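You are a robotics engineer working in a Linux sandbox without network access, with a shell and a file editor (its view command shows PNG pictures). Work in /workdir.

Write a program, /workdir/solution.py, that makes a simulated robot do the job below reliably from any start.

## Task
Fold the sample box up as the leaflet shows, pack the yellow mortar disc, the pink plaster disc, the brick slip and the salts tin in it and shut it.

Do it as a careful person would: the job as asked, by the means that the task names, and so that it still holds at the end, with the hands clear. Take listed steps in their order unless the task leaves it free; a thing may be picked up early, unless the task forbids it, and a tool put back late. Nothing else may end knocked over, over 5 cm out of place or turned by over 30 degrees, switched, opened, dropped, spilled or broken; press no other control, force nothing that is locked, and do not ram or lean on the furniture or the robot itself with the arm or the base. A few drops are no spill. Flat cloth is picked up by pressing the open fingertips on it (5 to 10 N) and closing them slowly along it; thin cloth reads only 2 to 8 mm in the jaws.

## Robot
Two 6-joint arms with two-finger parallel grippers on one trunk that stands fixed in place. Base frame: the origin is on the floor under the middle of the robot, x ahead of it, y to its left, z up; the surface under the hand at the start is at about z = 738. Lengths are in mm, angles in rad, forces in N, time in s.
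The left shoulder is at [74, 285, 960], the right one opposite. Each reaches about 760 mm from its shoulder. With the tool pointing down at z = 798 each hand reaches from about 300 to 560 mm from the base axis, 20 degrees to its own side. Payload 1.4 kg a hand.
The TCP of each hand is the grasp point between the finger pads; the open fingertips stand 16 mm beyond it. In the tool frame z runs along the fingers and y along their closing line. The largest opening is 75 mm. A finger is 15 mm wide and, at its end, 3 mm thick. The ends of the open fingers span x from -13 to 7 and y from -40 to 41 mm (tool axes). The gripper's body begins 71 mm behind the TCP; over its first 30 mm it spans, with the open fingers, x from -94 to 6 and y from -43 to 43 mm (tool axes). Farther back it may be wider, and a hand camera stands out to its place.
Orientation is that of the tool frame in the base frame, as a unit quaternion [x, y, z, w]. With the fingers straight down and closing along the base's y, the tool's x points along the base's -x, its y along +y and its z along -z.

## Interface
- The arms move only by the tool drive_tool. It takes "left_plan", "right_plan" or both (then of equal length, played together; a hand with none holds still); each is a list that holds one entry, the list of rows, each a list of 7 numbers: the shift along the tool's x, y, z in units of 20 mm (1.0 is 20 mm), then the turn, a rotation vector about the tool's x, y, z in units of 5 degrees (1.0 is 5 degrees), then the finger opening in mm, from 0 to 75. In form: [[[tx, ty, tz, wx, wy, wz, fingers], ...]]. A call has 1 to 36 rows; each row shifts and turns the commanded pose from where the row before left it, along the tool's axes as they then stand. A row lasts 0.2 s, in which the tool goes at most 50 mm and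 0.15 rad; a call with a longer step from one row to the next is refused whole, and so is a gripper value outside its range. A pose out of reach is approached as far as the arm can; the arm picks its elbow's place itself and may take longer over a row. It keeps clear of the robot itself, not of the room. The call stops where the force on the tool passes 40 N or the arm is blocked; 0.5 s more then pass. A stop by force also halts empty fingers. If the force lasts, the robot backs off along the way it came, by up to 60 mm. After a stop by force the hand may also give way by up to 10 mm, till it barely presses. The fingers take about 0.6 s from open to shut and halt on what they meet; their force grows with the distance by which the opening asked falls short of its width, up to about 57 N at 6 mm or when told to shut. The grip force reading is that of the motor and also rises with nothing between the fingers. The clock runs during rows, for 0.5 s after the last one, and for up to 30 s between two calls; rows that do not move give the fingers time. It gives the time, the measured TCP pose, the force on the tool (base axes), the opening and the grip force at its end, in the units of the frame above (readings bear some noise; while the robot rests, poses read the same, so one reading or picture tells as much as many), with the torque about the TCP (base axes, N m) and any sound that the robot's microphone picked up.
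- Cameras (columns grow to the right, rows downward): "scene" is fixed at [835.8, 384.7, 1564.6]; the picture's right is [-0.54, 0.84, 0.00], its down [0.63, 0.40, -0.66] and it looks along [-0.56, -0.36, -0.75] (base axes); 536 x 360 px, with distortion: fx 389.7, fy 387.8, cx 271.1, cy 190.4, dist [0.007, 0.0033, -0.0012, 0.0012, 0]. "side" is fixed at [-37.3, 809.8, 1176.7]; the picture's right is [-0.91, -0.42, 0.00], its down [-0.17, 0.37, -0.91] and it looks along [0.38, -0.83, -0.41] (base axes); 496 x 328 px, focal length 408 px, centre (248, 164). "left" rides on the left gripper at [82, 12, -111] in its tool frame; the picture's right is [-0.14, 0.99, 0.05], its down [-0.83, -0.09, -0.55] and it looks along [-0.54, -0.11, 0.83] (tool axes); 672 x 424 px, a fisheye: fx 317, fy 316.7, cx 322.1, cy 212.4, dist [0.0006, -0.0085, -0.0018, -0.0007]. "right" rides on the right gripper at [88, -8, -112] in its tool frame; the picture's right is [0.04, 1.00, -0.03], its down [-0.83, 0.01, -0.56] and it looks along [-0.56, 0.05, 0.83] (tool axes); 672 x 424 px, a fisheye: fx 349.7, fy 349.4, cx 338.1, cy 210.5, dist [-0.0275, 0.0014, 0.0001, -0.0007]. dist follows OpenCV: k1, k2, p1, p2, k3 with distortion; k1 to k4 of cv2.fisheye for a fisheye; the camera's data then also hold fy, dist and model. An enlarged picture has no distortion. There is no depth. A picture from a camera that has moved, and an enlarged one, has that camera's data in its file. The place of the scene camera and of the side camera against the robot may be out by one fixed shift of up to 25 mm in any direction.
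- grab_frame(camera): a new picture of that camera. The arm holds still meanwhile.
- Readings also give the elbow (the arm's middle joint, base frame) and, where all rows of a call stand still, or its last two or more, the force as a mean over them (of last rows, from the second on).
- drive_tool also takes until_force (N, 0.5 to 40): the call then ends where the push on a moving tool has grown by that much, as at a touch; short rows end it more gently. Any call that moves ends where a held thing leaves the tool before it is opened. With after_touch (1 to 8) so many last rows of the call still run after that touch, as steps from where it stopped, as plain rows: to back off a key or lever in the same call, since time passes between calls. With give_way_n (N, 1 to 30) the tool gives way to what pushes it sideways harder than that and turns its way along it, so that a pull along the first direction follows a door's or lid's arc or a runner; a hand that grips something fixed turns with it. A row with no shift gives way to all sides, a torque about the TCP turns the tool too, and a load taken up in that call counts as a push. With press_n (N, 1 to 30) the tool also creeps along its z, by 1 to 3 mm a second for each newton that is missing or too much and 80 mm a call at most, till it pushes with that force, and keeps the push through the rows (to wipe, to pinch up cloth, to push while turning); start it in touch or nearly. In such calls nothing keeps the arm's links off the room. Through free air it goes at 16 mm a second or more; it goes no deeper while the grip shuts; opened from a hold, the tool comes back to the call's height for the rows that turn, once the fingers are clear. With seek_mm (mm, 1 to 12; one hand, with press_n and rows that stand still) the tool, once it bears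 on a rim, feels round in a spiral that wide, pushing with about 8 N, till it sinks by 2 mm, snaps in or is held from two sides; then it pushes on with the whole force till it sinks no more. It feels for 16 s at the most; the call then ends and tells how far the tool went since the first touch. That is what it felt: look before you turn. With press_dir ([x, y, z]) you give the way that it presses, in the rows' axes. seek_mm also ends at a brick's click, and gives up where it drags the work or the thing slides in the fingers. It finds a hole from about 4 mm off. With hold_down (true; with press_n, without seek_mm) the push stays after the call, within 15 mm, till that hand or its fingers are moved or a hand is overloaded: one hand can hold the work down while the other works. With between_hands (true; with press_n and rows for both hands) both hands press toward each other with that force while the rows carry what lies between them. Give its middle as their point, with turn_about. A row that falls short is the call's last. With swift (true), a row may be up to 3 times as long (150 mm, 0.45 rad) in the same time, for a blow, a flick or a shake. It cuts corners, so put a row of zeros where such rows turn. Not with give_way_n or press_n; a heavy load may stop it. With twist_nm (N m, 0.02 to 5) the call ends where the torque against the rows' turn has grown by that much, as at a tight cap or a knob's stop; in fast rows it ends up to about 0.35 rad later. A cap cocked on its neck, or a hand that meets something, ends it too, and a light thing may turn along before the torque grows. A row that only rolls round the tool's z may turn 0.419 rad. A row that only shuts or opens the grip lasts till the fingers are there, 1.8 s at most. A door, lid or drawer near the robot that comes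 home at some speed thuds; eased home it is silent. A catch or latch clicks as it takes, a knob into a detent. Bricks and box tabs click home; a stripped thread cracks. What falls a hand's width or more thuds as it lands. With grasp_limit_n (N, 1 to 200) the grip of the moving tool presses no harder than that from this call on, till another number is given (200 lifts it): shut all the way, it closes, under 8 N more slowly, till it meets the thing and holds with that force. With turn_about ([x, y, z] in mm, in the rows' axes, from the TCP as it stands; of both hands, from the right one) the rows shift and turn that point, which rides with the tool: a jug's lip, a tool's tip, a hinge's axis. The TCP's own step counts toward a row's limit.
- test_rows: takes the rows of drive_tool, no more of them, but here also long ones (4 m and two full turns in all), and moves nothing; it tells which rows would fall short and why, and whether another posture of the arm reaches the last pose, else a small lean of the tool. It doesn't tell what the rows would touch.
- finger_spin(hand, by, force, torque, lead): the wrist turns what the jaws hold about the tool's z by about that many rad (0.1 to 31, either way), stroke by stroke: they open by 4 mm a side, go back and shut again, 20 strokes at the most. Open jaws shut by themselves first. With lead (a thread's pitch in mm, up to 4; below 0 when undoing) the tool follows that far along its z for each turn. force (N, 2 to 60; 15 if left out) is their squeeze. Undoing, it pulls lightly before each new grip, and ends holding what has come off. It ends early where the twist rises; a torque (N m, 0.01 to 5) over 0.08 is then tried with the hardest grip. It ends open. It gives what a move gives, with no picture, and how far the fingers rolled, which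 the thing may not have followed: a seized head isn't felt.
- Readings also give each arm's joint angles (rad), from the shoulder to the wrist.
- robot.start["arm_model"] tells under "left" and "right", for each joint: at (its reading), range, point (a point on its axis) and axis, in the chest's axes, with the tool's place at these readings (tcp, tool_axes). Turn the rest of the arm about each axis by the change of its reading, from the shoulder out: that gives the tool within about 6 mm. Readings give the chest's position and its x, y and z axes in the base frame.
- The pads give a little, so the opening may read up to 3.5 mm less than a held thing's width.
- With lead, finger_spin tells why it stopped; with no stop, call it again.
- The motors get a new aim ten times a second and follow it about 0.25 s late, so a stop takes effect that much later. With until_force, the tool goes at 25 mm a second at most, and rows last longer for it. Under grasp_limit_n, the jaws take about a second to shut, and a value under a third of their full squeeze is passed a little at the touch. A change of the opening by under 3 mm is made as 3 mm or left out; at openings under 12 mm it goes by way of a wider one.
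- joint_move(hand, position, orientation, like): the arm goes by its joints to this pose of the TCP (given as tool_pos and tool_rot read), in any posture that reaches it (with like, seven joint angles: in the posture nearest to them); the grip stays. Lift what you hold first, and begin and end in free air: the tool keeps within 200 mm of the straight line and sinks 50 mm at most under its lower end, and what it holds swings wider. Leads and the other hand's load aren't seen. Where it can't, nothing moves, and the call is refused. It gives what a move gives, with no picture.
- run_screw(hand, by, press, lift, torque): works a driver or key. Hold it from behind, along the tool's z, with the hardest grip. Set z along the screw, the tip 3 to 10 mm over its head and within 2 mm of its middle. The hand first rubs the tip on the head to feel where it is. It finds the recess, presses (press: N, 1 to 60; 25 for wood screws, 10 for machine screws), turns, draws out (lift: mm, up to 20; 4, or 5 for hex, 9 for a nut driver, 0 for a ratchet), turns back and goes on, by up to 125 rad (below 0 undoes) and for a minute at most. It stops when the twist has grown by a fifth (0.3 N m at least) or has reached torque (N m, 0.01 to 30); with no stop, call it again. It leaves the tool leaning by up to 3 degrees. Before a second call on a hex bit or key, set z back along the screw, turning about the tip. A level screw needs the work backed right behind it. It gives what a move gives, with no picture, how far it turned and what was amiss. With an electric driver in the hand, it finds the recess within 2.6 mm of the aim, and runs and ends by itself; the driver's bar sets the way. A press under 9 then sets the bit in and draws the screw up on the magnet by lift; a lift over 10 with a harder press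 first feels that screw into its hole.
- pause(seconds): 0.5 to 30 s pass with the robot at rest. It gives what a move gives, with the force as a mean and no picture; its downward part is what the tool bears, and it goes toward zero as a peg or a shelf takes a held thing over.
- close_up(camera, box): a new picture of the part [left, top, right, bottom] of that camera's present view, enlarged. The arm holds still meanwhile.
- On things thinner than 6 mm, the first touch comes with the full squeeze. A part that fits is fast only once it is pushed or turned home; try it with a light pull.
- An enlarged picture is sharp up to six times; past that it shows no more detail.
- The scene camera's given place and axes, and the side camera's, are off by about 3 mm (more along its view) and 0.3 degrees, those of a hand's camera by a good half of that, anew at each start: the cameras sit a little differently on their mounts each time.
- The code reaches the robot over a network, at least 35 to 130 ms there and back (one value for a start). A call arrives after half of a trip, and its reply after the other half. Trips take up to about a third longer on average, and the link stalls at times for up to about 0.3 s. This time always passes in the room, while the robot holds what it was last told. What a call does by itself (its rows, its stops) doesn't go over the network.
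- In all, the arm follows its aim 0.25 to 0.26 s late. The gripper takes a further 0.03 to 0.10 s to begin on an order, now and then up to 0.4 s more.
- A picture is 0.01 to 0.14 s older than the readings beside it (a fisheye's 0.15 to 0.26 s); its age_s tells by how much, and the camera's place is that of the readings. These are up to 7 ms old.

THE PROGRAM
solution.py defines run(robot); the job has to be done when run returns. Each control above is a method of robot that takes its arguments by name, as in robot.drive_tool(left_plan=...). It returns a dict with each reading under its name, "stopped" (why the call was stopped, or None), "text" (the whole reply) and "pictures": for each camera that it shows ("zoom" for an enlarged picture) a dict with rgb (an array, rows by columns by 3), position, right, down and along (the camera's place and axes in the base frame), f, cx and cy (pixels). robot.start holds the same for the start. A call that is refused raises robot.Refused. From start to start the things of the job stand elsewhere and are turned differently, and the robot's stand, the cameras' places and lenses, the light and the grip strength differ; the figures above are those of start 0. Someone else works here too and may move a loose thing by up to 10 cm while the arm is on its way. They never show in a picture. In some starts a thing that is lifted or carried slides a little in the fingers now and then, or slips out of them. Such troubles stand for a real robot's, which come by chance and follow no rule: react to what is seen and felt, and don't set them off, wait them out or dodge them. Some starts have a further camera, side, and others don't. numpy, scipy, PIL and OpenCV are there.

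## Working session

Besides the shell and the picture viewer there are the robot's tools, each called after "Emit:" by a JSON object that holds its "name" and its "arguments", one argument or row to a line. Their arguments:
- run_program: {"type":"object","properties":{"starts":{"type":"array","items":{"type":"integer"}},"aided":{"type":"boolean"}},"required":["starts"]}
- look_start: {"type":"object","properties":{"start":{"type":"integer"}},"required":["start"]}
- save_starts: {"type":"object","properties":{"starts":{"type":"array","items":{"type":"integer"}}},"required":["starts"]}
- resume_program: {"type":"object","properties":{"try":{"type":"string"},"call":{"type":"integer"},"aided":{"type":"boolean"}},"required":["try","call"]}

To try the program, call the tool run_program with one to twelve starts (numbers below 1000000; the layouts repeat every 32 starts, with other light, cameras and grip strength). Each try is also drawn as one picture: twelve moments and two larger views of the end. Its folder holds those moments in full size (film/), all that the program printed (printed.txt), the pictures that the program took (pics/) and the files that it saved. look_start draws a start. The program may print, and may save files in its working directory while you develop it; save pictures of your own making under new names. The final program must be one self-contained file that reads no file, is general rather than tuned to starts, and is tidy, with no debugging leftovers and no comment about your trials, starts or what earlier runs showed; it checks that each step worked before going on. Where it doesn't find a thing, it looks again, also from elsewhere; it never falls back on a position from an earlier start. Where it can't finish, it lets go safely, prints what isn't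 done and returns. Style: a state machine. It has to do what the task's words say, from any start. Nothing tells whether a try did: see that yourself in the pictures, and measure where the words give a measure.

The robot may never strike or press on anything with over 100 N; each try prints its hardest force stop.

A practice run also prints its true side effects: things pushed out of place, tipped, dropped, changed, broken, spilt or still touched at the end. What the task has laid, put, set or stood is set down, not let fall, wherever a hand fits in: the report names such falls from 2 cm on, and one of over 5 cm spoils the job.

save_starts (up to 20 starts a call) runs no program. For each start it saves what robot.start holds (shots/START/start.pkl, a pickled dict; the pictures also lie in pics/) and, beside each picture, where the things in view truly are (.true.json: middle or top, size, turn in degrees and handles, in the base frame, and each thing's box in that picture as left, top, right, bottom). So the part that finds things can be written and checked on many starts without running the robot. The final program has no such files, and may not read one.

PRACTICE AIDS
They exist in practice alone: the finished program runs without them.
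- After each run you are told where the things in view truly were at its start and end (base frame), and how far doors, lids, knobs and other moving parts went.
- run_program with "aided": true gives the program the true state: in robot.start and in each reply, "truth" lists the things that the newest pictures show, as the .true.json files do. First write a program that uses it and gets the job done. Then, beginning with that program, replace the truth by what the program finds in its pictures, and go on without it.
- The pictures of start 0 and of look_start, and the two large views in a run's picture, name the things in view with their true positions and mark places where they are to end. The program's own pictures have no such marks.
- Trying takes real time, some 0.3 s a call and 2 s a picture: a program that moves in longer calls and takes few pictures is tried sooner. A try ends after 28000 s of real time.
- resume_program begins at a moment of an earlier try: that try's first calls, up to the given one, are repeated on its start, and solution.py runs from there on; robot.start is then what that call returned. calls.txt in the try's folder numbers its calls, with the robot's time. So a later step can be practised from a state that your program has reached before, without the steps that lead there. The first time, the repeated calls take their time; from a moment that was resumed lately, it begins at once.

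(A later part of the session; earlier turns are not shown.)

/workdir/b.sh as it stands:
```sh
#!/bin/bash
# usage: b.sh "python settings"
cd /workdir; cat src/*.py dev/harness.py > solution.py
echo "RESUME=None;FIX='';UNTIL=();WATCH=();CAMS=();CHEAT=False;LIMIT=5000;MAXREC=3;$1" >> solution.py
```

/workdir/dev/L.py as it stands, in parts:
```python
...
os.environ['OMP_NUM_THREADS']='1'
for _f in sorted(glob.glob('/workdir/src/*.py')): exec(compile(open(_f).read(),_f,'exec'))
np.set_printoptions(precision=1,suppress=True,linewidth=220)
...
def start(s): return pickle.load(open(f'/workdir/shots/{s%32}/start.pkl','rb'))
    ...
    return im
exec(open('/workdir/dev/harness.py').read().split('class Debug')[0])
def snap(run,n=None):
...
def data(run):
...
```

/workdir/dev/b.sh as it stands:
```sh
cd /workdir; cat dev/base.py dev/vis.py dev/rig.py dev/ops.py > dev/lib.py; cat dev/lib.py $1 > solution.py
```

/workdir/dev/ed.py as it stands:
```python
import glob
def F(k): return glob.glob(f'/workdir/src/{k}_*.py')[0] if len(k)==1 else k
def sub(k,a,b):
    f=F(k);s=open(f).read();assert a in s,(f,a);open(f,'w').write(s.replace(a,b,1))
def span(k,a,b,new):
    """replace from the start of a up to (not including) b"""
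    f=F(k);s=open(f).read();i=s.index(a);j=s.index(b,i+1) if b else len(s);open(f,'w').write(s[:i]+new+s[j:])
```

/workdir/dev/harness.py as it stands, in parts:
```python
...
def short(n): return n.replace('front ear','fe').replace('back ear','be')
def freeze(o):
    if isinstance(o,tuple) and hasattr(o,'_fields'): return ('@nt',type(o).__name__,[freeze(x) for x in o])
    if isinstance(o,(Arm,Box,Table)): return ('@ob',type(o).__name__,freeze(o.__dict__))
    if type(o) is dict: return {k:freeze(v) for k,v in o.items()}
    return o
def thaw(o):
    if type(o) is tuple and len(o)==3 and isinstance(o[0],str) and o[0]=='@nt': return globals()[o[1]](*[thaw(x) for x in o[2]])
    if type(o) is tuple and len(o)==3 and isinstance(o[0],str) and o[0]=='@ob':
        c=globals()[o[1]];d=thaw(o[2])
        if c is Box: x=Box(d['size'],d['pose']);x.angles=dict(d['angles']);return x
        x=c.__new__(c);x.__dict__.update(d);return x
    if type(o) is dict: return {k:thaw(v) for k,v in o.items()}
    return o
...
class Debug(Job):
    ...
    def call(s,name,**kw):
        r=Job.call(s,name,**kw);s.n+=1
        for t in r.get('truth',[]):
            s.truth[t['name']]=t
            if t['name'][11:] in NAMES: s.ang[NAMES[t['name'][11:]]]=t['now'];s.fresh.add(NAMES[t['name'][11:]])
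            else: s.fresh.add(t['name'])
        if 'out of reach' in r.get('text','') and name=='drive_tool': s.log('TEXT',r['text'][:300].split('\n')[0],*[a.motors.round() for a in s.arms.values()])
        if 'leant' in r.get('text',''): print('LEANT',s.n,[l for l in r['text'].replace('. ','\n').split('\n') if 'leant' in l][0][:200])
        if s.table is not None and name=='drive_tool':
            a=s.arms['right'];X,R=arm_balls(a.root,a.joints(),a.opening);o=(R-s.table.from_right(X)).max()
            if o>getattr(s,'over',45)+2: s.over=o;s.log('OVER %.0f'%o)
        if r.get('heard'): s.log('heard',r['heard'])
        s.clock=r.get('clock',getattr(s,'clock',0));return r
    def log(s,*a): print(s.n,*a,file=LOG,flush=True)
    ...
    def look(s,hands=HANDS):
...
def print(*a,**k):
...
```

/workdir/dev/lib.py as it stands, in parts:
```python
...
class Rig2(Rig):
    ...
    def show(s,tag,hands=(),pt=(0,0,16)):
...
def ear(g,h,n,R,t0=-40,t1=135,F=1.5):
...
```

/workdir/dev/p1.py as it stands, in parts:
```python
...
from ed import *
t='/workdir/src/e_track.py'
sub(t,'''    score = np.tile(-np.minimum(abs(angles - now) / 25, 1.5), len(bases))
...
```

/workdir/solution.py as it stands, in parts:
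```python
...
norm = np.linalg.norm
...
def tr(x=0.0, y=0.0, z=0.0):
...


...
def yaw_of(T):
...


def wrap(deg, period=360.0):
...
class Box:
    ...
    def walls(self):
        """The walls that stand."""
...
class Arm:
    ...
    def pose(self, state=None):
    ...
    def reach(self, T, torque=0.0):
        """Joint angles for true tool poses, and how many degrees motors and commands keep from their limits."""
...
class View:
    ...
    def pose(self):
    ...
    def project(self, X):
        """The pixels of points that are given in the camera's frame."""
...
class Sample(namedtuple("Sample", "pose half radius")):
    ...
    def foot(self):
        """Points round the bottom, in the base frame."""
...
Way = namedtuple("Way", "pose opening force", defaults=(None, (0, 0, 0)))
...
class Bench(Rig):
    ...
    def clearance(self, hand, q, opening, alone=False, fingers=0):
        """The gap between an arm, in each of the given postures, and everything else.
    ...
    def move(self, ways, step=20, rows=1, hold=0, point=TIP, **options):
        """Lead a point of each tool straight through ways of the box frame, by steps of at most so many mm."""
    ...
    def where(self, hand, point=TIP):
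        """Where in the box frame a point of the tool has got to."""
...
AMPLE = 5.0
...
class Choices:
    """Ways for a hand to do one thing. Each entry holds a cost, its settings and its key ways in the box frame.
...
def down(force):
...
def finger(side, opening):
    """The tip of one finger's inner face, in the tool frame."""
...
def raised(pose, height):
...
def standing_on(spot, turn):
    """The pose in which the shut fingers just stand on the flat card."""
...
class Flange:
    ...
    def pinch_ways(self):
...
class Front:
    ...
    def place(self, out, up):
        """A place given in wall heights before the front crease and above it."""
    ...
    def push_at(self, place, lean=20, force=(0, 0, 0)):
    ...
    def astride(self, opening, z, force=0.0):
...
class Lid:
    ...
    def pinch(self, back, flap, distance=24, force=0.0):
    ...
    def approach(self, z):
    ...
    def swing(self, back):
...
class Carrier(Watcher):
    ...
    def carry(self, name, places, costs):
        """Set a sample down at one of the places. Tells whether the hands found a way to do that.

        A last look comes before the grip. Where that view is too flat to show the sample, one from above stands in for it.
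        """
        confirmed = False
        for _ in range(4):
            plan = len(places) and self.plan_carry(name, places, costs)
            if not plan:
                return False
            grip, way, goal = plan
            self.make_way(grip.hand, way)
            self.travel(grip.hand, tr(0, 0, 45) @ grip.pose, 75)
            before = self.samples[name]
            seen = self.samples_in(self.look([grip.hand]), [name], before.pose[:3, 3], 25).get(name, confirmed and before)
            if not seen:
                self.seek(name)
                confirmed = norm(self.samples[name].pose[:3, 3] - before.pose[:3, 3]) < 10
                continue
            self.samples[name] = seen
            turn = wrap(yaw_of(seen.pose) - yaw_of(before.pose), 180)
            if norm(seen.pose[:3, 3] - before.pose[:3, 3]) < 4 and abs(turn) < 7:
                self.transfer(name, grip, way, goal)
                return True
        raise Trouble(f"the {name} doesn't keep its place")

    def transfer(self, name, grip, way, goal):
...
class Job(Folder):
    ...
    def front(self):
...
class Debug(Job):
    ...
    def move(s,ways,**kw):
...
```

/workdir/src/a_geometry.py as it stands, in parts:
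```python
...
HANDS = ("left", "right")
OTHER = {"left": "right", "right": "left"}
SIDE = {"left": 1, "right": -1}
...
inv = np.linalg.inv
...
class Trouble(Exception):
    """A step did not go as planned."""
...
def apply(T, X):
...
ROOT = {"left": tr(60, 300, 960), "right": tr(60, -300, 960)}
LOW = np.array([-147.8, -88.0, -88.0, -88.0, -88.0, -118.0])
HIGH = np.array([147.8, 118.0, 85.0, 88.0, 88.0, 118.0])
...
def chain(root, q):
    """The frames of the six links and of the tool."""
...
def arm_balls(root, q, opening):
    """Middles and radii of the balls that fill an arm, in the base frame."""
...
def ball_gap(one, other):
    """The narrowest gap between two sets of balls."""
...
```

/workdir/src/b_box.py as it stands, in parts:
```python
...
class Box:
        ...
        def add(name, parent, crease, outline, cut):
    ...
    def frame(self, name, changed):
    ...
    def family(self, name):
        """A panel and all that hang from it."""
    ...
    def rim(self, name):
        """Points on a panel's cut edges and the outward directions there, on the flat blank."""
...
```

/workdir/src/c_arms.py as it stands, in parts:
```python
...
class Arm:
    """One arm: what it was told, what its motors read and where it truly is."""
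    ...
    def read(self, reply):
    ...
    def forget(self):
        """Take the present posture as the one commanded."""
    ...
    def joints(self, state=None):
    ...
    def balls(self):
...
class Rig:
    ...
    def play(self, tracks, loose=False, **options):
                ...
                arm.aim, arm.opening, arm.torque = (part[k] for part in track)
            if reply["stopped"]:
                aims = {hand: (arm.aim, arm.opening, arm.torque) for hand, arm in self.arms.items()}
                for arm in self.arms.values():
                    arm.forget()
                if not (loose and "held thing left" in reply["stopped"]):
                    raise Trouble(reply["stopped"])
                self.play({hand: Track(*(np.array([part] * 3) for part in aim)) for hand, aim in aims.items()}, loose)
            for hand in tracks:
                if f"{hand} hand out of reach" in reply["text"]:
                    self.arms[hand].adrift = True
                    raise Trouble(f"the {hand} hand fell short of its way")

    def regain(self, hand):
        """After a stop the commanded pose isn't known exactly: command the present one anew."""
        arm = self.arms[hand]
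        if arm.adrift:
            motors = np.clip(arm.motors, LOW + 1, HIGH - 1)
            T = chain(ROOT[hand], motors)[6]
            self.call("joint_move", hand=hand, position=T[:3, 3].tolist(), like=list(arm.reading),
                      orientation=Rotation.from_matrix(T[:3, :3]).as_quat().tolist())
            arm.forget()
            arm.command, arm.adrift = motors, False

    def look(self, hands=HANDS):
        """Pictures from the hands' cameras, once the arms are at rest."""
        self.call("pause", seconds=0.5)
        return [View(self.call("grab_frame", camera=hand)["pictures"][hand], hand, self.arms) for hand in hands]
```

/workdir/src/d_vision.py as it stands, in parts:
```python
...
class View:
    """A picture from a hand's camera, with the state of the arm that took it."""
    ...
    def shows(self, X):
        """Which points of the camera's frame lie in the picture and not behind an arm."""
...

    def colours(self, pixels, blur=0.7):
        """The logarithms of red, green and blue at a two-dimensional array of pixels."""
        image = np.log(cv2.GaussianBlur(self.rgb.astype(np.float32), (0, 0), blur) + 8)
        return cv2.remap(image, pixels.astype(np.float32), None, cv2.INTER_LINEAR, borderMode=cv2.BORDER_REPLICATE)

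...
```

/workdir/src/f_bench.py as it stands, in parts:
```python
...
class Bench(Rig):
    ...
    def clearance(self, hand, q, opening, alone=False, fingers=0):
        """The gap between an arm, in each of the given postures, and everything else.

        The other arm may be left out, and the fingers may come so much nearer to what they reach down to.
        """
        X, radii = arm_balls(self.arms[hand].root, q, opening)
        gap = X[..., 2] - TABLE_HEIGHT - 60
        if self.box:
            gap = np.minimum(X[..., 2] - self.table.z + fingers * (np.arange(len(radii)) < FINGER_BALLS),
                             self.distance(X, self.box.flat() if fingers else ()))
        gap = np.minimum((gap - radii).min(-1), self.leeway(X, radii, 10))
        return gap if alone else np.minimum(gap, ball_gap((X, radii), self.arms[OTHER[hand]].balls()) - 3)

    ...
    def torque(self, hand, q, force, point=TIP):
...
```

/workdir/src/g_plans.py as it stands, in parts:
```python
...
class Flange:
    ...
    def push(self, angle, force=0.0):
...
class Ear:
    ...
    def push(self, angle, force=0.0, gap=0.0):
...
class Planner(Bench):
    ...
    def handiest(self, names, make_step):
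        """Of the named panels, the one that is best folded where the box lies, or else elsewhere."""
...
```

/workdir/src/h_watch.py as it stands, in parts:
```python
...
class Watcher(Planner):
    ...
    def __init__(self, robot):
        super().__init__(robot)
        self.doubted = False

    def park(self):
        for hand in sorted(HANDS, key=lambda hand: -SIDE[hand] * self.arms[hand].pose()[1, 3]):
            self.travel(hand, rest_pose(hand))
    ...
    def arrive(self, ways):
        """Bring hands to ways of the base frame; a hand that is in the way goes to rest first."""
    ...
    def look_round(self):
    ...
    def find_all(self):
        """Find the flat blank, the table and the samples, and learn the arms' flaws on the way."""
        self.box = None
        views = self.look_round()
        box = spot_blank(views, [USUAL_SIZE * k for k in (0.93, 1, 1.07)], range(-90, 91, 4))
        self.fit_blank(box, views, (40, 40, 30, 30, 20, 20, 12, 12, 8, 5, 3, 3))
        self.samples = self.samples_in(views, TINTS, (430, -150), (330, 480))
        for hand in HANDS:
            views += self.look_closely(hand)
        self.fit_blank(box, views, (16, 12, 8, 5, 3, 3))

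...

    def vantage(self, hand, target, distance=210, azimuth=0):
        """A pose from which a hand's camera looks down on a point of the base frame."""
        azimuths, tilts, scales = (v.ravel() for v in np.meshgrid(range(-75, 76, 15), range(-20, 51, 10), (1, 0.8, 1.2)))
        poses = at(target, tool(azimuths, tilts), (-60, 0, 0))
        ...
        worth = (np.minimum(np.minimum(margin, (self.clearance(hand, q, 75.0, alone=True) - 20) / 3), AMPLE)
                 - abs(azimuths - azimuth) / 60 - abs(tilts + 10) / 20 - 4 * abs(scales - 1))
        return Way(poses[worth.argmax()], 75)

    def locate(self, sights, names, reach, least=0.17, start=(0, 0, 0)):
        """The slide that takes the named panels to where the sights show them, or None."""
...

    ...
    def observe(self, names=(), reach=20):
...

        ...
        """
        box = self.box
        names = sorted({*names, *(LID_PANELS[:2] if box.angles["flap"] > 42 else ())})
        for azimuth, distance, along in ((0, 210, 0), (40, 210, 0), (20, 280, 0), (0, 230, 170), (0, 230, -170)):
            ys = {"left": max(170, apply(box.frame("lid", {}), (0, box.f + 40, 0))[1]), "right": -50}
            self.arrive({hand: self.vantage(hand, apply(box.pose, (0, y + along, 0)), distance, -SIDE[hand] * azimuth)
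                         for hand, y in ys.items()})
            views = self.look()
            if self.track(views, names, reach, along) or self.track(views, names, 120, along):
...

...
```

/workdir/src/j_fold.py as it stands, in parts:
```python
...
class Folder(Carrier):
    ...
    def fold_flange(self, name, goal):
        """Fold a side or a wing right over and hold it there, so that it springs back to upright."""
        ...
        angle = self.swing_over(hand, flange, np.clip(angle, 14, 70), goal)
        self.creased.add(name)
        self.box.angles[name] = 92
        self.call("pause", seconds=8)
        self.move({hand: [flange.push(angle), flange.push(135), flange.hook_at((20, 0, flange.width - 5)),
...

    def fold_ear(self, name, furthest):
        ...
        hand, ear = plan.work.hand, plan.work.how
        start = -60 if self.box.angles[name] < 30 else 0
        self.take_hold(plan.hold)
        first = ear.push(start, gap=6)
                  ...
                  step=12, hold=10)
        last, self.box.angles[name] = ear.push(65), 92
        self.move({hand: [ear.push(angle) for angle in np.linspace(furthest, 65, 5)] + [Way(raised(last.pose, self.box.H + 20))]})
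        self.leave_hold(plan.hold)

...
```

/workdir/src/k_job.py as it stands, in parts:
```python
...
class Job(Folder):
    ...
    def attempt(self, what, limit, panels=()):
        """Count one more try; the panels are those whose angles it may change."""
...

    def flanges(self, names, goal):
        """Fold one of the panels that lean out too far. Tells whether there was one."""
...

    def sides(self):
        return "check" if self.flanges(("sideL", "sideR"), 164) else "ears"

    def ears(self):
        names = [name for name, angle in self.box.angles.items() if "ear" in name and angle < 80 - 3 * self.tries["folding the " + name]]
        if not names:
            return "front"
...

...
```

```bash
cd /workdir; cat > /tmp/e4.py <<'E'
exec(open('/workdir/dev/ed.py').read())
sub('d','''    def colours(self, pixels''','''    def would_show(self, poses, X):
        """For each pose of the tool, which points of the base frame the same camera would show."""
        return self.shows(apply(inv(poses @ self.bracket)[:, None], X))

    def colours(self, pixels''')
sub('h','''        self.doubted = False

    def park''','''        self.doubted = False
        self.outlooks = {}

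    def park''')
sub('h','''        views = self.look_round()
        box = spot''','''        views = self.look_round()
        self.outlooks = dict(zip(HANDS, views))
        box = spot''')
sub('h','''distance=210, azimuth=0):
        """A pose from which a hand's camera looks down on a point of the base frame."""''','''distance=210, azimuth=0, rims=()):
        """A pose from which a hand's camera looks down on a point of the base frame, and past the fingers at the rims."""''')
sub('h','''- 4 * abs(scales - 1))
''','''- 4 * abs(scales - 1)
                 + sum(self.outlooks[hand].would_show(poses, rim).mean(1) for rim in rims))
''')
sub('h','''            self.arrive({hand: self.vantage(hand, apply(box.pose, (0, y + along, 0)), distance, -SIDE[hand] * azimuth)
                         for hand, y in ys.items()})
''','''            self.arrive({hand: self.vantage(hand, apply(box.pose, (0, y + along, 0)), distance, -SIDE[hand] * azimuth,
                                            self.ear_rims(hand, names)) for hand, y in ys.items()})
''')
sub('h','''    def locate(self''','''    def ear_rims(self, hand, names):
        """Where the edges of the named ears at a hand's end of the box may be, folded in or not."""
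        box, kind = self.box, "back ear" if hand == "left" else "front ear"
        return [apply(box.pose @ box.frame(name, {name: angle}), box.rim(name)[0])
                for name in names if name.startswith(kind) for angle in (-45, 20, 90)]

    def locate(self''')
sub('j','''        start = -60 if self.box.angles[name] < 30 else 0
''','''        start = 0 if name in self.creased and self.box.angles[name] > 30 else -60
''')
sub('j','''        last, self.box.angles[name] = ear.push(65), 92
''','''        self.creased.add(name)
        last, self.box.angles[name] = ear.push(65), 92
''')
span('k','''    def flanges(self''','''    def sides(self''','''    def unfolded(self, names, least, relent):
        """Those of the panels that aren't creased or lean out too far; each try lowers the least angle a little."""
        return [name for name in names
                if name not in self.creased or self.box.angles[name] < least - relent * self.tries["folding the " + name]]

    def flanges(self, names, goal):
        """Fold one of the panels that are still to be folded. Tells whether there was one."""
        names = self.unfolded(names, 87, 1)
        if names:
            name = self.handiest(names, flange_step)
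            self.attempt("folding the " + name, 7, self.box.family(name))
            self.fold_flange(name, goal)
        return bool(names)

''')
sub('k','''        names = [name for name, angle in self.box.angles.items() if "ear" in name and angle < 80 - 3 * self.tries["folding the " + name]]
''','''        names = self.unfolded([name for name in self.box.panels if "ear" in name], 80, 3)
''')
sub('f','''ball_gap((X, radii), self.arms[OTHER[hand]].balls()) - 3)''','''ball_gap((X, radii), self.arms[OTHER[hand]].balls()) / 2)''')
sub('f','''        The other arm may be left out, and the fingers may come so much nearer to what they reach down to.
''','''        The gap to the other arm counts half, or is left out. The fingers may come so much nearer to what they reach down to.
''')
sub('c','''            for hand in tracks:
                if f"{hand} hand out of reach" in reply["text"]:
                    self.arms[hand].adrift = True
                    raise Trouble(f"the {hand} hand fell short of its way")
''','''            short = [self.arms[hand] for hand in tracks if f"{hand} hand out of reach" in reply["text"]]
            for arm in short:
                arm.adrift = True
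                if not arm.torque.any():
                    arm.forget()
            if short:
                raise Trouble(f"the {short[0].hand} hand fell short of its way")
''')
span('c','''        """After a stop the commanded pose''','''    def look(self''','''        """After a stop the commanded pose isn't known exactly: command the present one anew, once the robot allows it."""
        arm = self.arms[hand]
        if arm.adrift:
            motors = np.clip(arm.motors, LOW + 1, HIGH - 1)
            T = chain(ROOT[hand], motors)[6]
            with suppress(Trouble):
                self.call("joint_move", hand=hand, position=T[:3, 3].tolist(), like=list(arm.reading),
                          orientation=Rotation.from_matrix(T[:3, :3]).as_quat().tolist())
                arm.forget()
                arm.command, arm.adrift = motors, False

''')
H='/workdir/dev/harness.py'
sub(H,'arm_balls(a.root,a.joints(),a.opening)','arm_balls(a.root,a.motors+a.zero,a.opening)')
sub(H,'''    if type(o) is dict: return {k:freeze''','''    if isinstance(o,View): return ('@ob','View',{'lens':o.lens,'bracket':o.bracket,'blocked':cv2.imencode('.png',o.blocked)[1]})
    if type(o) is dict: return {k:freeze''')
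sub(H,'''        x=c.__new__(c);x.__dict__.update(d);return x''','''        if c is View: d['blocked']=cv2.imdecode(d['blocked'],0)
        x=c.__new__(c);x.__dict__.update(d);return x''')
sub(H,'''s.log('TEXT',r['text'][:300].split('\\n')[0],''','''s.log('TEXT',[l[:260] for l in r['text'].split('\\n') if 'out of reach' in l],''')
E
python3 /tmp/e4.py; sed -n 108,128p src/g_plans.py; cat > /tmp/v2.py <<'E'
exec(open('/workdir/dev/L.py').read())
from collections import defaultdict
R=defaultdict(list)
for run in sorted(glob.glob('runs/092_*')+glob.glob('runs/086_*')):
    run=os.path.basename(run);j=snap(run);st=start(int(run.split('start')[1]));A={h:Arm(h,st) for h in HANDS}
    j.outlooks={h:View(st['pictures'][h],h,{h:A[h]}) for h in HANDS}
    for d in data(run):
        if d['kind']!='track' or not any('ear' in n for n in d['names']): continue
        j.box=b=d['box'];j.samples=d['samples']
        for h,ys in (('left',(170,120)),('right',(-50,-100))):
            rims=j.ear_rims(h,d['names'])
            for y in ys:
                for use in (0,1):
                    P=j.vantage(h,apply(b.pose,(0,y,0)),210,0,rims*use).pose
                    R[h,y,use].append(min(j.outlooks[h].would_show(P[None],r).mean() for r in rims))
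for n,v in R.items(): print(n,len(v),np.percentile(np.array(v)*100,[0,3,10,25,50]))
E
python3 /tmp/v2.py
```

```text
class Ear:
    """Shut fingers that sweep an ear of a standing side round its crease."""

    def __init__(self, box, name, turn):
        self.box, self.name, self.turn = box, name, turn
        self.spot = np.sign(box.panels[name].outline[0]) * (box.a + box.H - 24, box.b + 33)

    def push(self, angle, force=0.0, gap=0.0):
        panel = self.box.panels[self.name]
        T = self.box.frame(self.name, {panel.parent: 90, self.name: angle})
        balls = hand_balls(0.0)[:FINGER_BALLS]
        X = apply(inv(T) @ at(apply(T, (*self.spot, 0)), self.turn), balls[:, :3])
        over = block_distance(X[:, :2], panel.outline.min(0), panel.outline.max(0)) < balls[:, 3]
        depth = (X[over, 2] + balls[over, 3]).max() + HALF + gap
        return Way(at(apply(T, (*self.spot, -depth)), self.turn), 0, T[:3, 2] * force)

    def ways(self):
        ways = [self.push(angle, force) for angle, force in ((-55, 0), (30, 0), (100, 2), (165, 3))]
        return [Way(raised(ways[0].pose, self.box.H + 20), 0)] + ways

('left', 170, 0) 114 [ 13.   41.7  52.8  76.  100. ]
('left', 170, 1) 114 [ 79.2  87.  100.  100.  100. ]
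('left', 120, 0) 114 [ 29.2  35.   45.8  62.5 100. ]
('left', 120, 1) 114 [ 39.1  60.9  85.8 100.  100. ]
('right', -50, 0) 114 [ 4.2  8.5 20.4 48.5 71.4]
('right', -50, 1) 114 [ 45.8  59.2  72.4  87.6 100. ]
('right', -100, 0) 114 [  3.8  12.5  63.   92.  100. ]
('right', -100, 1) 114 [ 58.3  73.3 100.  100.  100. ]
```

```bash
cd /workdir; python3 - <<'E'
exec(open('/workdir/dev/ed.py').read())
sub('h','''            ys = {"left": max(170, apply(box.frame("lid", {}), (0, box.f + 40, 0))[1]), "right": -50}
''','')
sub('h','''        for azimuth, distance, along in (''','''        ys = {"left": max(170, apply(box.frame("lid", {}), (0, box.f + 40, 0))[1]),
              "right": -100 if self.ear_rims("right", names) else -50}
        for azimuth, distance, along in (''')
E
awk '/=== pack/{f=1} f' runs/092_start109/log.txt | grep -v "transfer+[378] \|transfer+17\|rise\|let_go\|=== pack" | cut -c1-170 | head -70; echo; awk '/=== pack/{f=1} f' runs/092_start106/log.txt | grep -v "transfer+[378] \|transfer+17\|rise\|let_go\|=== pack" | cut -c1-170 | head -22
```

```text
578 samples brick [ 508. -350.]/[ 507. -351.]
579  transfer+2 r[  52 -274    2] e[-3  0 -2] o66 
583  transfer+11 r[41 37  3] e[-4 -2 -3] o47 beR=94
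590 track [451. -76.] 0 q0.28/482 back:4/4 lid:0/-1 | 
590 samples brick [495. -34.]/[493. -33.]
594 samples yello [ 403. -354.]/[ 400. -350.]
599 samples yello [ 401. -348.]/[ 400. -350.]
604 samples yello [ 403. -354.]/[ 400. -350.]
609 samples yello [ 400. -349.]/[ 400. -350.]
!! While packing the samples: the yellow mortar disc doesn't keep its place
609 === recover t=1250 real=1423
618 track [451. -77.] 0 q0.26/484 back:4/4 lid:0/-1 | 
618 samples brick [497. -34.]/[493. -33.]
622 samples yello [ 402. -355.]/[ 400. -350.]
627 samples yello [ 400. -349.]/[ 400. -350.]
632 samples yello [ 401. -355.]/[ 400. -350.]
637 samples yello [ 401. -348.]/[ 400. -350.]
!! While packing the samples: the yellow mortar disc doesn't keep its place
637 === recover t=1310 real=1465
646 track [452. -77.] 0 q0.26/480 back:4/4 lid:0/-1 | 
646 samples brick [497. -34.]/[493. -33.]
650 samples yello [ 403. -351.]/[ 400. -350.]
651  transfer+2 r[ -54 -273    2] e[-3  1  0] o66 
655  transfer+11 r[ 52 -39   5] e[-3  2  0] o49 
662 track [453. -76.] 0 q0.31/481 back:4/4 lid:0/-1 | 
662 samples yello [ 508. -117.]/[ 505. -116.] brick [497. -34.]/[494. -33.]
666 samples pink  [ 302. -350.]/[ 300. -352.]
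670 samples pink  [ 302. -350.]/[ 300. -352.]
671  transfer+2 r[-156 -271    1] e[-4  1 -1] o66 
676  transfer+11 r[-54  48   3] e[-3  0 -2] o50 
683 track [452. -77.] 0 q0.29/481 back:4/4 lid:0/-1 | 
683 samples yello [ 506. -118.]/[ 505. -116.] pink  [403. -31.]/[402. -30.] brick [496. -34.]/[494. -33.]
687 samples salts [ 605. -351.]/[ 604. -350.]
691 samples salts [ 605. -351.]/[ 604. -350.]
692  transfer+2 r[ 148 -279    0] e[-4 -1 -4] o69 
696  transfer+11 r[-48 -42   2] e[-2  0 -4] o52 
703 track [453. -77.] 0 q0.30/480 back:4/4 lid:0/-1 | 
703 samples yello [ 508. -118.]/[ 505. -116.] pink  [404. -33.]/[402. -31.] brick [497. -34.]/[494. -33.] salts [ 409. -114.]/[ 406. -113.]
703 === shut t=1430 real=1569
703 plan 5.0 left [453. -77.] 0 here 0s
708 glance [ 2.  1. -0.] q0.27 
709  take_hold+3 r[-63 -84  25] e[-2  1 -3] o9 
710  raise_lid+3 l[  1 352   7] e[ 1  0 -5] o0 
711  raise_lid+4 l[ 17 291   5] e[ 3  0 -5] o0 
712  raise_lid+5 l[  6 156 179] e[ 2  4 -5] o0 lid=8
713  raise_lid+7 l[  3 124  99] e[ 3  5 -5] o0 back=66
714  raise_lid+7 l[ 2 93 93] e[ 2  5 -7] o0 beL=89 back=84
715  raise_lid+7 l[  4  78 125] e[ 4  4 -4] o0 back=90
716  raise_lid+7 l[  4  57 143] e[ 4  6 -5] o0 lid=18
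717  raise_lid+7 l[  3  79 154] e[ 3  2 -3] o0 back=86 lid=11
718  leave_hold+1 r[-62 -84  25] e[-1  1 -3] o30 
719  leave_hold+2 r[-60 -83  67] e[ 0  1 -3] o30 
720  block_front+1 r[ -1 -92  34] e[-1  0 -3] o0 
721  raise_lid+10 l[ 3 -8 93] e[ 3  3 -3] o0 back=90 lid=69
722  hook_flap+6 r[   1 -122   69] e[ 1  1 -1] o0 
723  hook_flap+8 r[ -1 -61  42] e[-1  5  1] o0 back=86 lid=75 flap=107 box[ 0.  4. -1.]
724  tuck_flap+9 l[  3 -11  93] e[3 1 2] o0 r[  0 -67  41] e[ 0  2 -1] o0 back=89 lid=72 flap=105 box[ 0.  4. -1.]
725  tuck_flap+9 l[  4 -14  91] e[4 1 7] o0 r[  0 -68  40] e[ 0  1 -2] o0 
726  tuck_flap+9 l[  4 -16  82] e[4 1 5] o0 r[  0 -68  40] e[ 0  1 -2] o0 lid=78 flap=111
727  tuck_flap+9 l[  4 -16  70] e[4 3 1] o0 r[  0 -69  41] e[ 0  1 -3] o0 inner=97 back=87 lid=87
728  lower_lid+10 l[  3 -19  69] e[3 0 0] o0 r[ -1 -90  72] e[-1  1 -3] o0 flap=90
729  lower_lid+12 r[   0 -157   90] e[0 1 0] o0 
730  press_lid+3 l[  0 -17  71] e[ 0  0 -3] o0 
731  press_lid+4 l[  3 -26  56] e[ 3 -5  5] o0 back=90 lid=92 flap=88
732  press_lid+3 l[ -5 -14  67] e[-5  3 -8] o0 back=88 lid=95 flap=85
733  press_lid+4 l[  1 -25  55] e[ 1 -4  5] o0 back=90 lid=92 flap=88
734  press_lid+3 l[ -4 -16  69] e[-4  1 -6] o0 back=88 lid=95 flap=85
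735  press_lid+4 l[  1 -23  54] e[ 1 -2  4] o0 back=90 lid=92 flap=88
736  press_lid+3 l[  3 -17  76] e[3 0 1] o0 back=88
737  press_lid+4 l[  1 -22  54] e[ 1 -1  3] o0 back=90

609 samples brick [ 608. -178.]/[ 594. -169.]
613 samples brick [ 597. -168.]/[ 594. -169.]
617 samples brick [ 604. -173.]/[ 594. -169.]
621 samples brick [ 607. -177.]/[ 594. -169.]
!! While packing the samples: the brick slip doesn't keep its place
621 === recover t=1226 real=1321
630 track [518.  23.] 10 q0.23/520 back:2/1 lid:-2/-1 | 
634 samples brick [ 598. -168.]/[ 594. -169.]
638 samples brick [ 597. -167.]/[ 594. -169.]
639  transfer+2 r[  49 -202    6] e[0 1 0] o63 
643  transfer+11 r[ 36 -37   5] e[-6 -3 -4] o46 
650 track [518.  23.] 10 q0.26/522 back:2/1 lid:-2/-1 | 
650 samples brick [561.  -8.]/[556.  -8.]
654 samples pink  [ 433. -219.]/[ 426. -218.]
658 samples pink  [ 433. -218.]/[ 426. -218.]
659  transfer+2 r[-125 -221    5] e[-1  1  1] o69 
663  transfer+11 r[-46  54   6] e[-2 -2  0] o50 beL=94 box[-6.  1. -0.]
670 track [510.  21.] 11 q0.26/520 back:6/2 lid:-6/-2 | 
670 samples pink  [450.  68.]/[446.  70.] brick [556.  -9.]/[550.  -8.]
674 samples salts [ 525. -230.]/[ 521. -229.]
678 samples salts [ 525. -228.]/[ 521. -229.]
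679  transfer+2 r[ -37 -251    3] e[-2 -1  1] o66 
```

```bash
cd /workdir; python3 - <<'E'
exec(open('/workdir/dev/ed.py').read())
sub('i','''        for _ in range(4):
            plan = len(places)''','''        for tolerance in (4, 7, 9, 11):
            plan = len(places)''')
sub('i','''            turn = wrap(yaw_of(seen.pose) - yaw_of(before.pose), 180)
            if norm(seen.pose[:3, 3] - before.pose[:3, 3]) < 4 and abs(turn) < 7:
                self.transfer(name, grip, way, goal)
''','''            offset, turn = (seen.pose - before.pose)[:3, 3], wrap(yaw_of(seen.pose) - yaw_of(before.pose), 180)
            if norm(offset) < tolerance and abs(turn) < 7:
                way[:, :3, 3] += np.linspace(offset, 0, len(way))
                self.transfer(name, grip._replace(pose=tr(*offset) @ grip.pose), way, goal)
''')
E
sed -n 112,140p src/e_things.py; awk 'length>128{print FILENAME":"FNR": "length}' src/*.py; ./b.sh "MAXREC=10;LIMIT=4500"; python3 -m pyflakes solution.py 2>/dev/null | head
```

```text
        colours, seen = view.plan(grid, 1.0)
        weight = seen * (300 / norm(grid - view.pose()[:3, 3], axis=-1)) ** 3
        square = (slopes(colours, seen) ** 2).mean(-1)
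        weights, hue = weights + weight, hue + weight[..., None] * (tint(colours) - view.arm.white)
        grain = grain + weight * square / (abs(square) + (0.015 * cell) ** 2)
    hue, grain = hue / weights[..., None], (grain / weights).ravel()
    within = np.pad(np.ones(np.array(grid.shape[:2]) - 2 * int(50 / cell), bool), int(50 / cell))
    within &= (table.inside(grid) > 0) & (table.room(grid) > 10)
    found = {}
    for name in names:
        if name == BRICK:
            shapes = [Sample(rz(yaw), k * np.array([32.5, 22.5]), 0) for yaw in range(0, 180, 4) for k in (0.93, 1, 1.07)]
            alike = np.clip((hue[..., 0] - 0.3) / 0.12, 0, 1)
        else:
            shapes = [Sample(np.eye(4), np.zeros(2), radius) for radius in (22.5, 24, 25.5, 27)]
            alike = np.exp(-(((hue - TINTS[name]) / (0.14, 0.24)) ** 2).sum(-1) ** 2)
        alike = cv2.blur(alike * (weights > 0.01), (int(28 / cell),) * 2)
        cells = np.flatnonzero((alike > 0.4) & within)
        best = 0.48
        for shape in shapes if len(cells) else []:
            points, normals = shape.outline()
            shifts = (np.round(points.real / cell) * grid.shape[1] + np.round(points.imag / cell)).astype(int)
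            score = sum((grain[cells + shift] / normal ** 2).real for shift, normal in zip(shifts, normals))
            score *= np.sqrt(alike.flat[cells]) / len(points)
            if score.max() > best:
                best = score.max()
                found[name] = shape._replace(pose=tr(*grid.reshape(-1, 3)[cells[score.argmax()]]) @ shape.pose)
    return found

src/e_track.py:36: 132
src/g_plans.py:229: 142
src/g_plans.py:267: 131
src/g_plans.py:273: 131
src/i_carry.py:58: 134
src/i_carry.py:141: 137
src/i_carry.py:151: 136
src/j_fold.py:83: 134
src/j_fold.py:90: 135
src/j_fold.py:159: 130
src/j_fold.py:175: 143
src/j_fold.py:192: 130
src/j_fold.py:215: 132
src/j_fold.py:240: 129
```

```bash
cd /workdir; awk 'length>125{print FILENAME":"FNR":"$0}' src/*.py
```

```text
src/e_track.py:36:                cv2.line(mask, *np.round(self.view.project(np.array([X - 4 * along, X + 4 * along]))).astype(int).tolist(), 0.45, 5)
src/g_plans.py:229:        return self.flange.pinch_ways() + [self.approach(60), self.approach(14), self.swing(45), self.swing(self.highest), self.pinch(0, 120)]
src/g_plans.py:267:        holds = holds or [(abs(x) / 100 + abs(y - 60) / 100 + abs(tilt) / 20, standing_on((x, y), tool(-s * azimuth, tilt)), 0, 15)
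src/g_plans.py:273:        step.append((Choices(hand, ways, box.walls() + ["top", "inner"] + ["front earL", "front earR"] * ("front" in box.walls())),
src/i_carry.py:58:                worth = np.where(margin > 1, np.minimum(margin, AMPLE), -99) - costs - abs(q[:, 5] - arm.reach(grip.pose)[0][5]) / 200
src/i_carry.py:131:        """Slide a sample with a fingertip on its top, by one of the shifts, each given with its cost. Tells whether it can."""
src/i_carry.py:141:                    gap = min(self.clearance(hand, q, 0.0, alone=True).min(), self.distance(sample.foot() + shift + (0, 0, 9)).min() - 6)
src/i_carry.py:151:        self.move({hand: [Way(start, 0), Way(start, 0, down(5)), Way(start, 0, pull), Way(end, 0, pull), Way(end), Way(above)]}, step=8)
src/j_fold.py:83:            self.move({hand: [Way(place(wide, -2.5, 8), wide), Way(stand), Way(stand, wide, down(5)), Way(stand, wide, down(PRESS))]},
src/j_fold.py:87:            for tilts, squeeze in (((-3, -3, -3, -3, -2, -1, 0, 2, 4, 6), 16), ((8, 10, 12, 13), 20), ((15, 18, 24, 35), 25)):
src/j_fold.py:90:                    self.move({hand: ways}, step=6, hold=2, point=finger(flange.side, arm.gap - 15), loose=True, grasp_limit_n=squeeze)
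src/j_fold.py:155:        self.move({hand: [ear.push(angle, 1) for angle in np.arange(start + 15, furthest - 10, 15)] + [ear.push(furthest, 3)]},
src/j_fold.py:159:        self.move({hand: [ear.push(angle) for angle in np.linspace(furthest, 65, 5)] + [Way(raised(last.pose, self.box.H + 20))]})
src/j_fold.py:174:            self.move({hand: [front.push_at(front.place(2.3, 1.95)), front.push_at(front.place(2.2, 0.8))]}, point=front.pusher)
src/j_fold.py:175:            self.move({hand: [front.push_at(front.place(*p)) for p in ((1.43, 0.86), (0.9, 1.34), (0.05, 1.62))]}, step=10, point=front.pusher)
src/j_fold.py:192:        self.move({hand: [front.hook_at(front.place(*p)) for p in ((1.25, 1.52), (2.05, 1.07), (2.3, 1.8))]}, step=15, point=hook)
src/j_fold.py:200:        self.move({hand: [front.push_at((0, H - 14 - self.box.b, z), lean, (0, 1, 0)) for z, lean in ((H - 15, 8), (23, 0))]},
src/j_fold.py:215:            self.move({hand: [front.astride(0, 10)._replace(opening=16)] * 3 + [front.astride(0, 25)._replace(opening=16)]}, hold=1)
src/j_fold.py:240:        self.move({hand: [lid.pinch(0, 90), lid.pinch(0, 65), lid.pinch(0, 65)._replace(opening=30)]}, hold=3, grasp_limit_n=200)
src/j_fold.py:269:        """Lift the lid off the table and over the box. The fingers wriggle under it, or else they would stick to its flap."""
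src/j_fold.py:325:            self.move({"left": [lid.push(91, 90, 0.65, (0, -1, -3)), lid.push(92, 90, 0.65, (0, -2, -force))]}, step=6, hold=3)
```

```bash
cd /workdir; cat src/*.py > /tmp/before.py; python3 - <<'E'
exec(open('/workdir/dev/ed.py').read())
def br(k,a,b,n): sub(k,a+' '+b,a+'\n'+' '*n+b)
br('g','return self.flange.pinch_ways() + [self.approach(60), self.approach(14), self.swing(45),','self.swing(self.highest)',43)
br('g','holds = holds or [(abs(x) / 100 + abs(y - 60) / 100 + abs(tilt) / 20,','standing_on(',27)
br('i','gap = min(self.clearance(hand, q, 0.0, alone=True).min(),','self.distance(sample.foot()',30)
br('i','Way(start, 0, down(5)), Way(start, 0, pull),','Way(end, 0, pull)',26)
br('j','self.move({hand: [Way(place(wide, -2.5, 8), wide), Way(stand),','Way(stand, wide, down(5))',30)
br('j','point=finger(flange.side, arm.gap - 15),','loose=True',30)
br('j','for angle in np.arange(start + 15, furthest - 10, 15)]','+ [ear.push(furthest, 3)]},',19)
sub('j','''+ [ear.push(furthest, 3)]},
                  step=12''','''+ [ear.push(furthest, 3)]}, step=12''')
br('j','for angle in np.linspace(furthest, 65, 5)]','+ [Way(raised(last.pose',19)
br('j','front.push_at(front.place(2.2, 0.8))]},','point=front.pusher)',22)
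br('j','(0.9, 1.34), (0.05, 1.62))]},','step=10, point=front.pusher)',22)
br('j','(2.05, 1.07), (2.3, 1.8))]},','step=15, point=hook)',18)
br('j','[front.astride(0, 10)._replace(opening=16)] * 3','+ [front.astride(0, 25)',23)
br('j','lid.pinch(0, 65)._replace(opening=30)]},','hold=3, grasp_limit_n=200)',18)
import ast,glob
a=ast.dump(ast.parse(open('/tmp/before.py').read()));b=ast.dump(ast.parse(''.join(open(f).read() for f in sorted(glob.glob('/workdir/src/*.py')))));print(a==b)
sub('/workdir/src/e_track.py','''                cv2.line(mask, *np.round(self.view.project(np.array([X - 4 * along, X + 4 * along]))).astype(int).tolist(), 0.45, 5)
''','''                ends = self.view.project(np.array([X - 4 * along, X + 4 * along]))
                cv2.line(mask, *np.round(ends).astype(int).tolist(), 0.45, 5)
''')
sub('g','''        step.append((Choices(hand, ways, box.walls() + ["top", "inner"] + ["front earL", "front earR"] * ("front" in box.walls())),
                     Choices(OTHER[hand], rests)))
''','''        touches = box.walls() + ["top", "inner"] + ["front earL", "front earR"] * ("front" in box.walls())
        step.append((Choices(hand, ways, touches), Choices(OTHER[hand], rests)))
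''')
sub('i','''                worth = np.where(margin > 1, np.minimum(margin, AMPLE), -99) - costs - abs(q[:, 5] - arm.reach(grip.pose)[0][5]) / 200
''','''                roll = abs(q[:, 5] - arm.reach(grip.pose)[0][5])
                worth = np.where(margin > 1, np.minimum(margin, AMPLE), -99) - costs - roll / 200
''')
E
./b.sh "MAXREC=10;LIMIT=4500"; python3 -c "import ast;ast.parse(open('solution.py').read())"
```

```text
True
```

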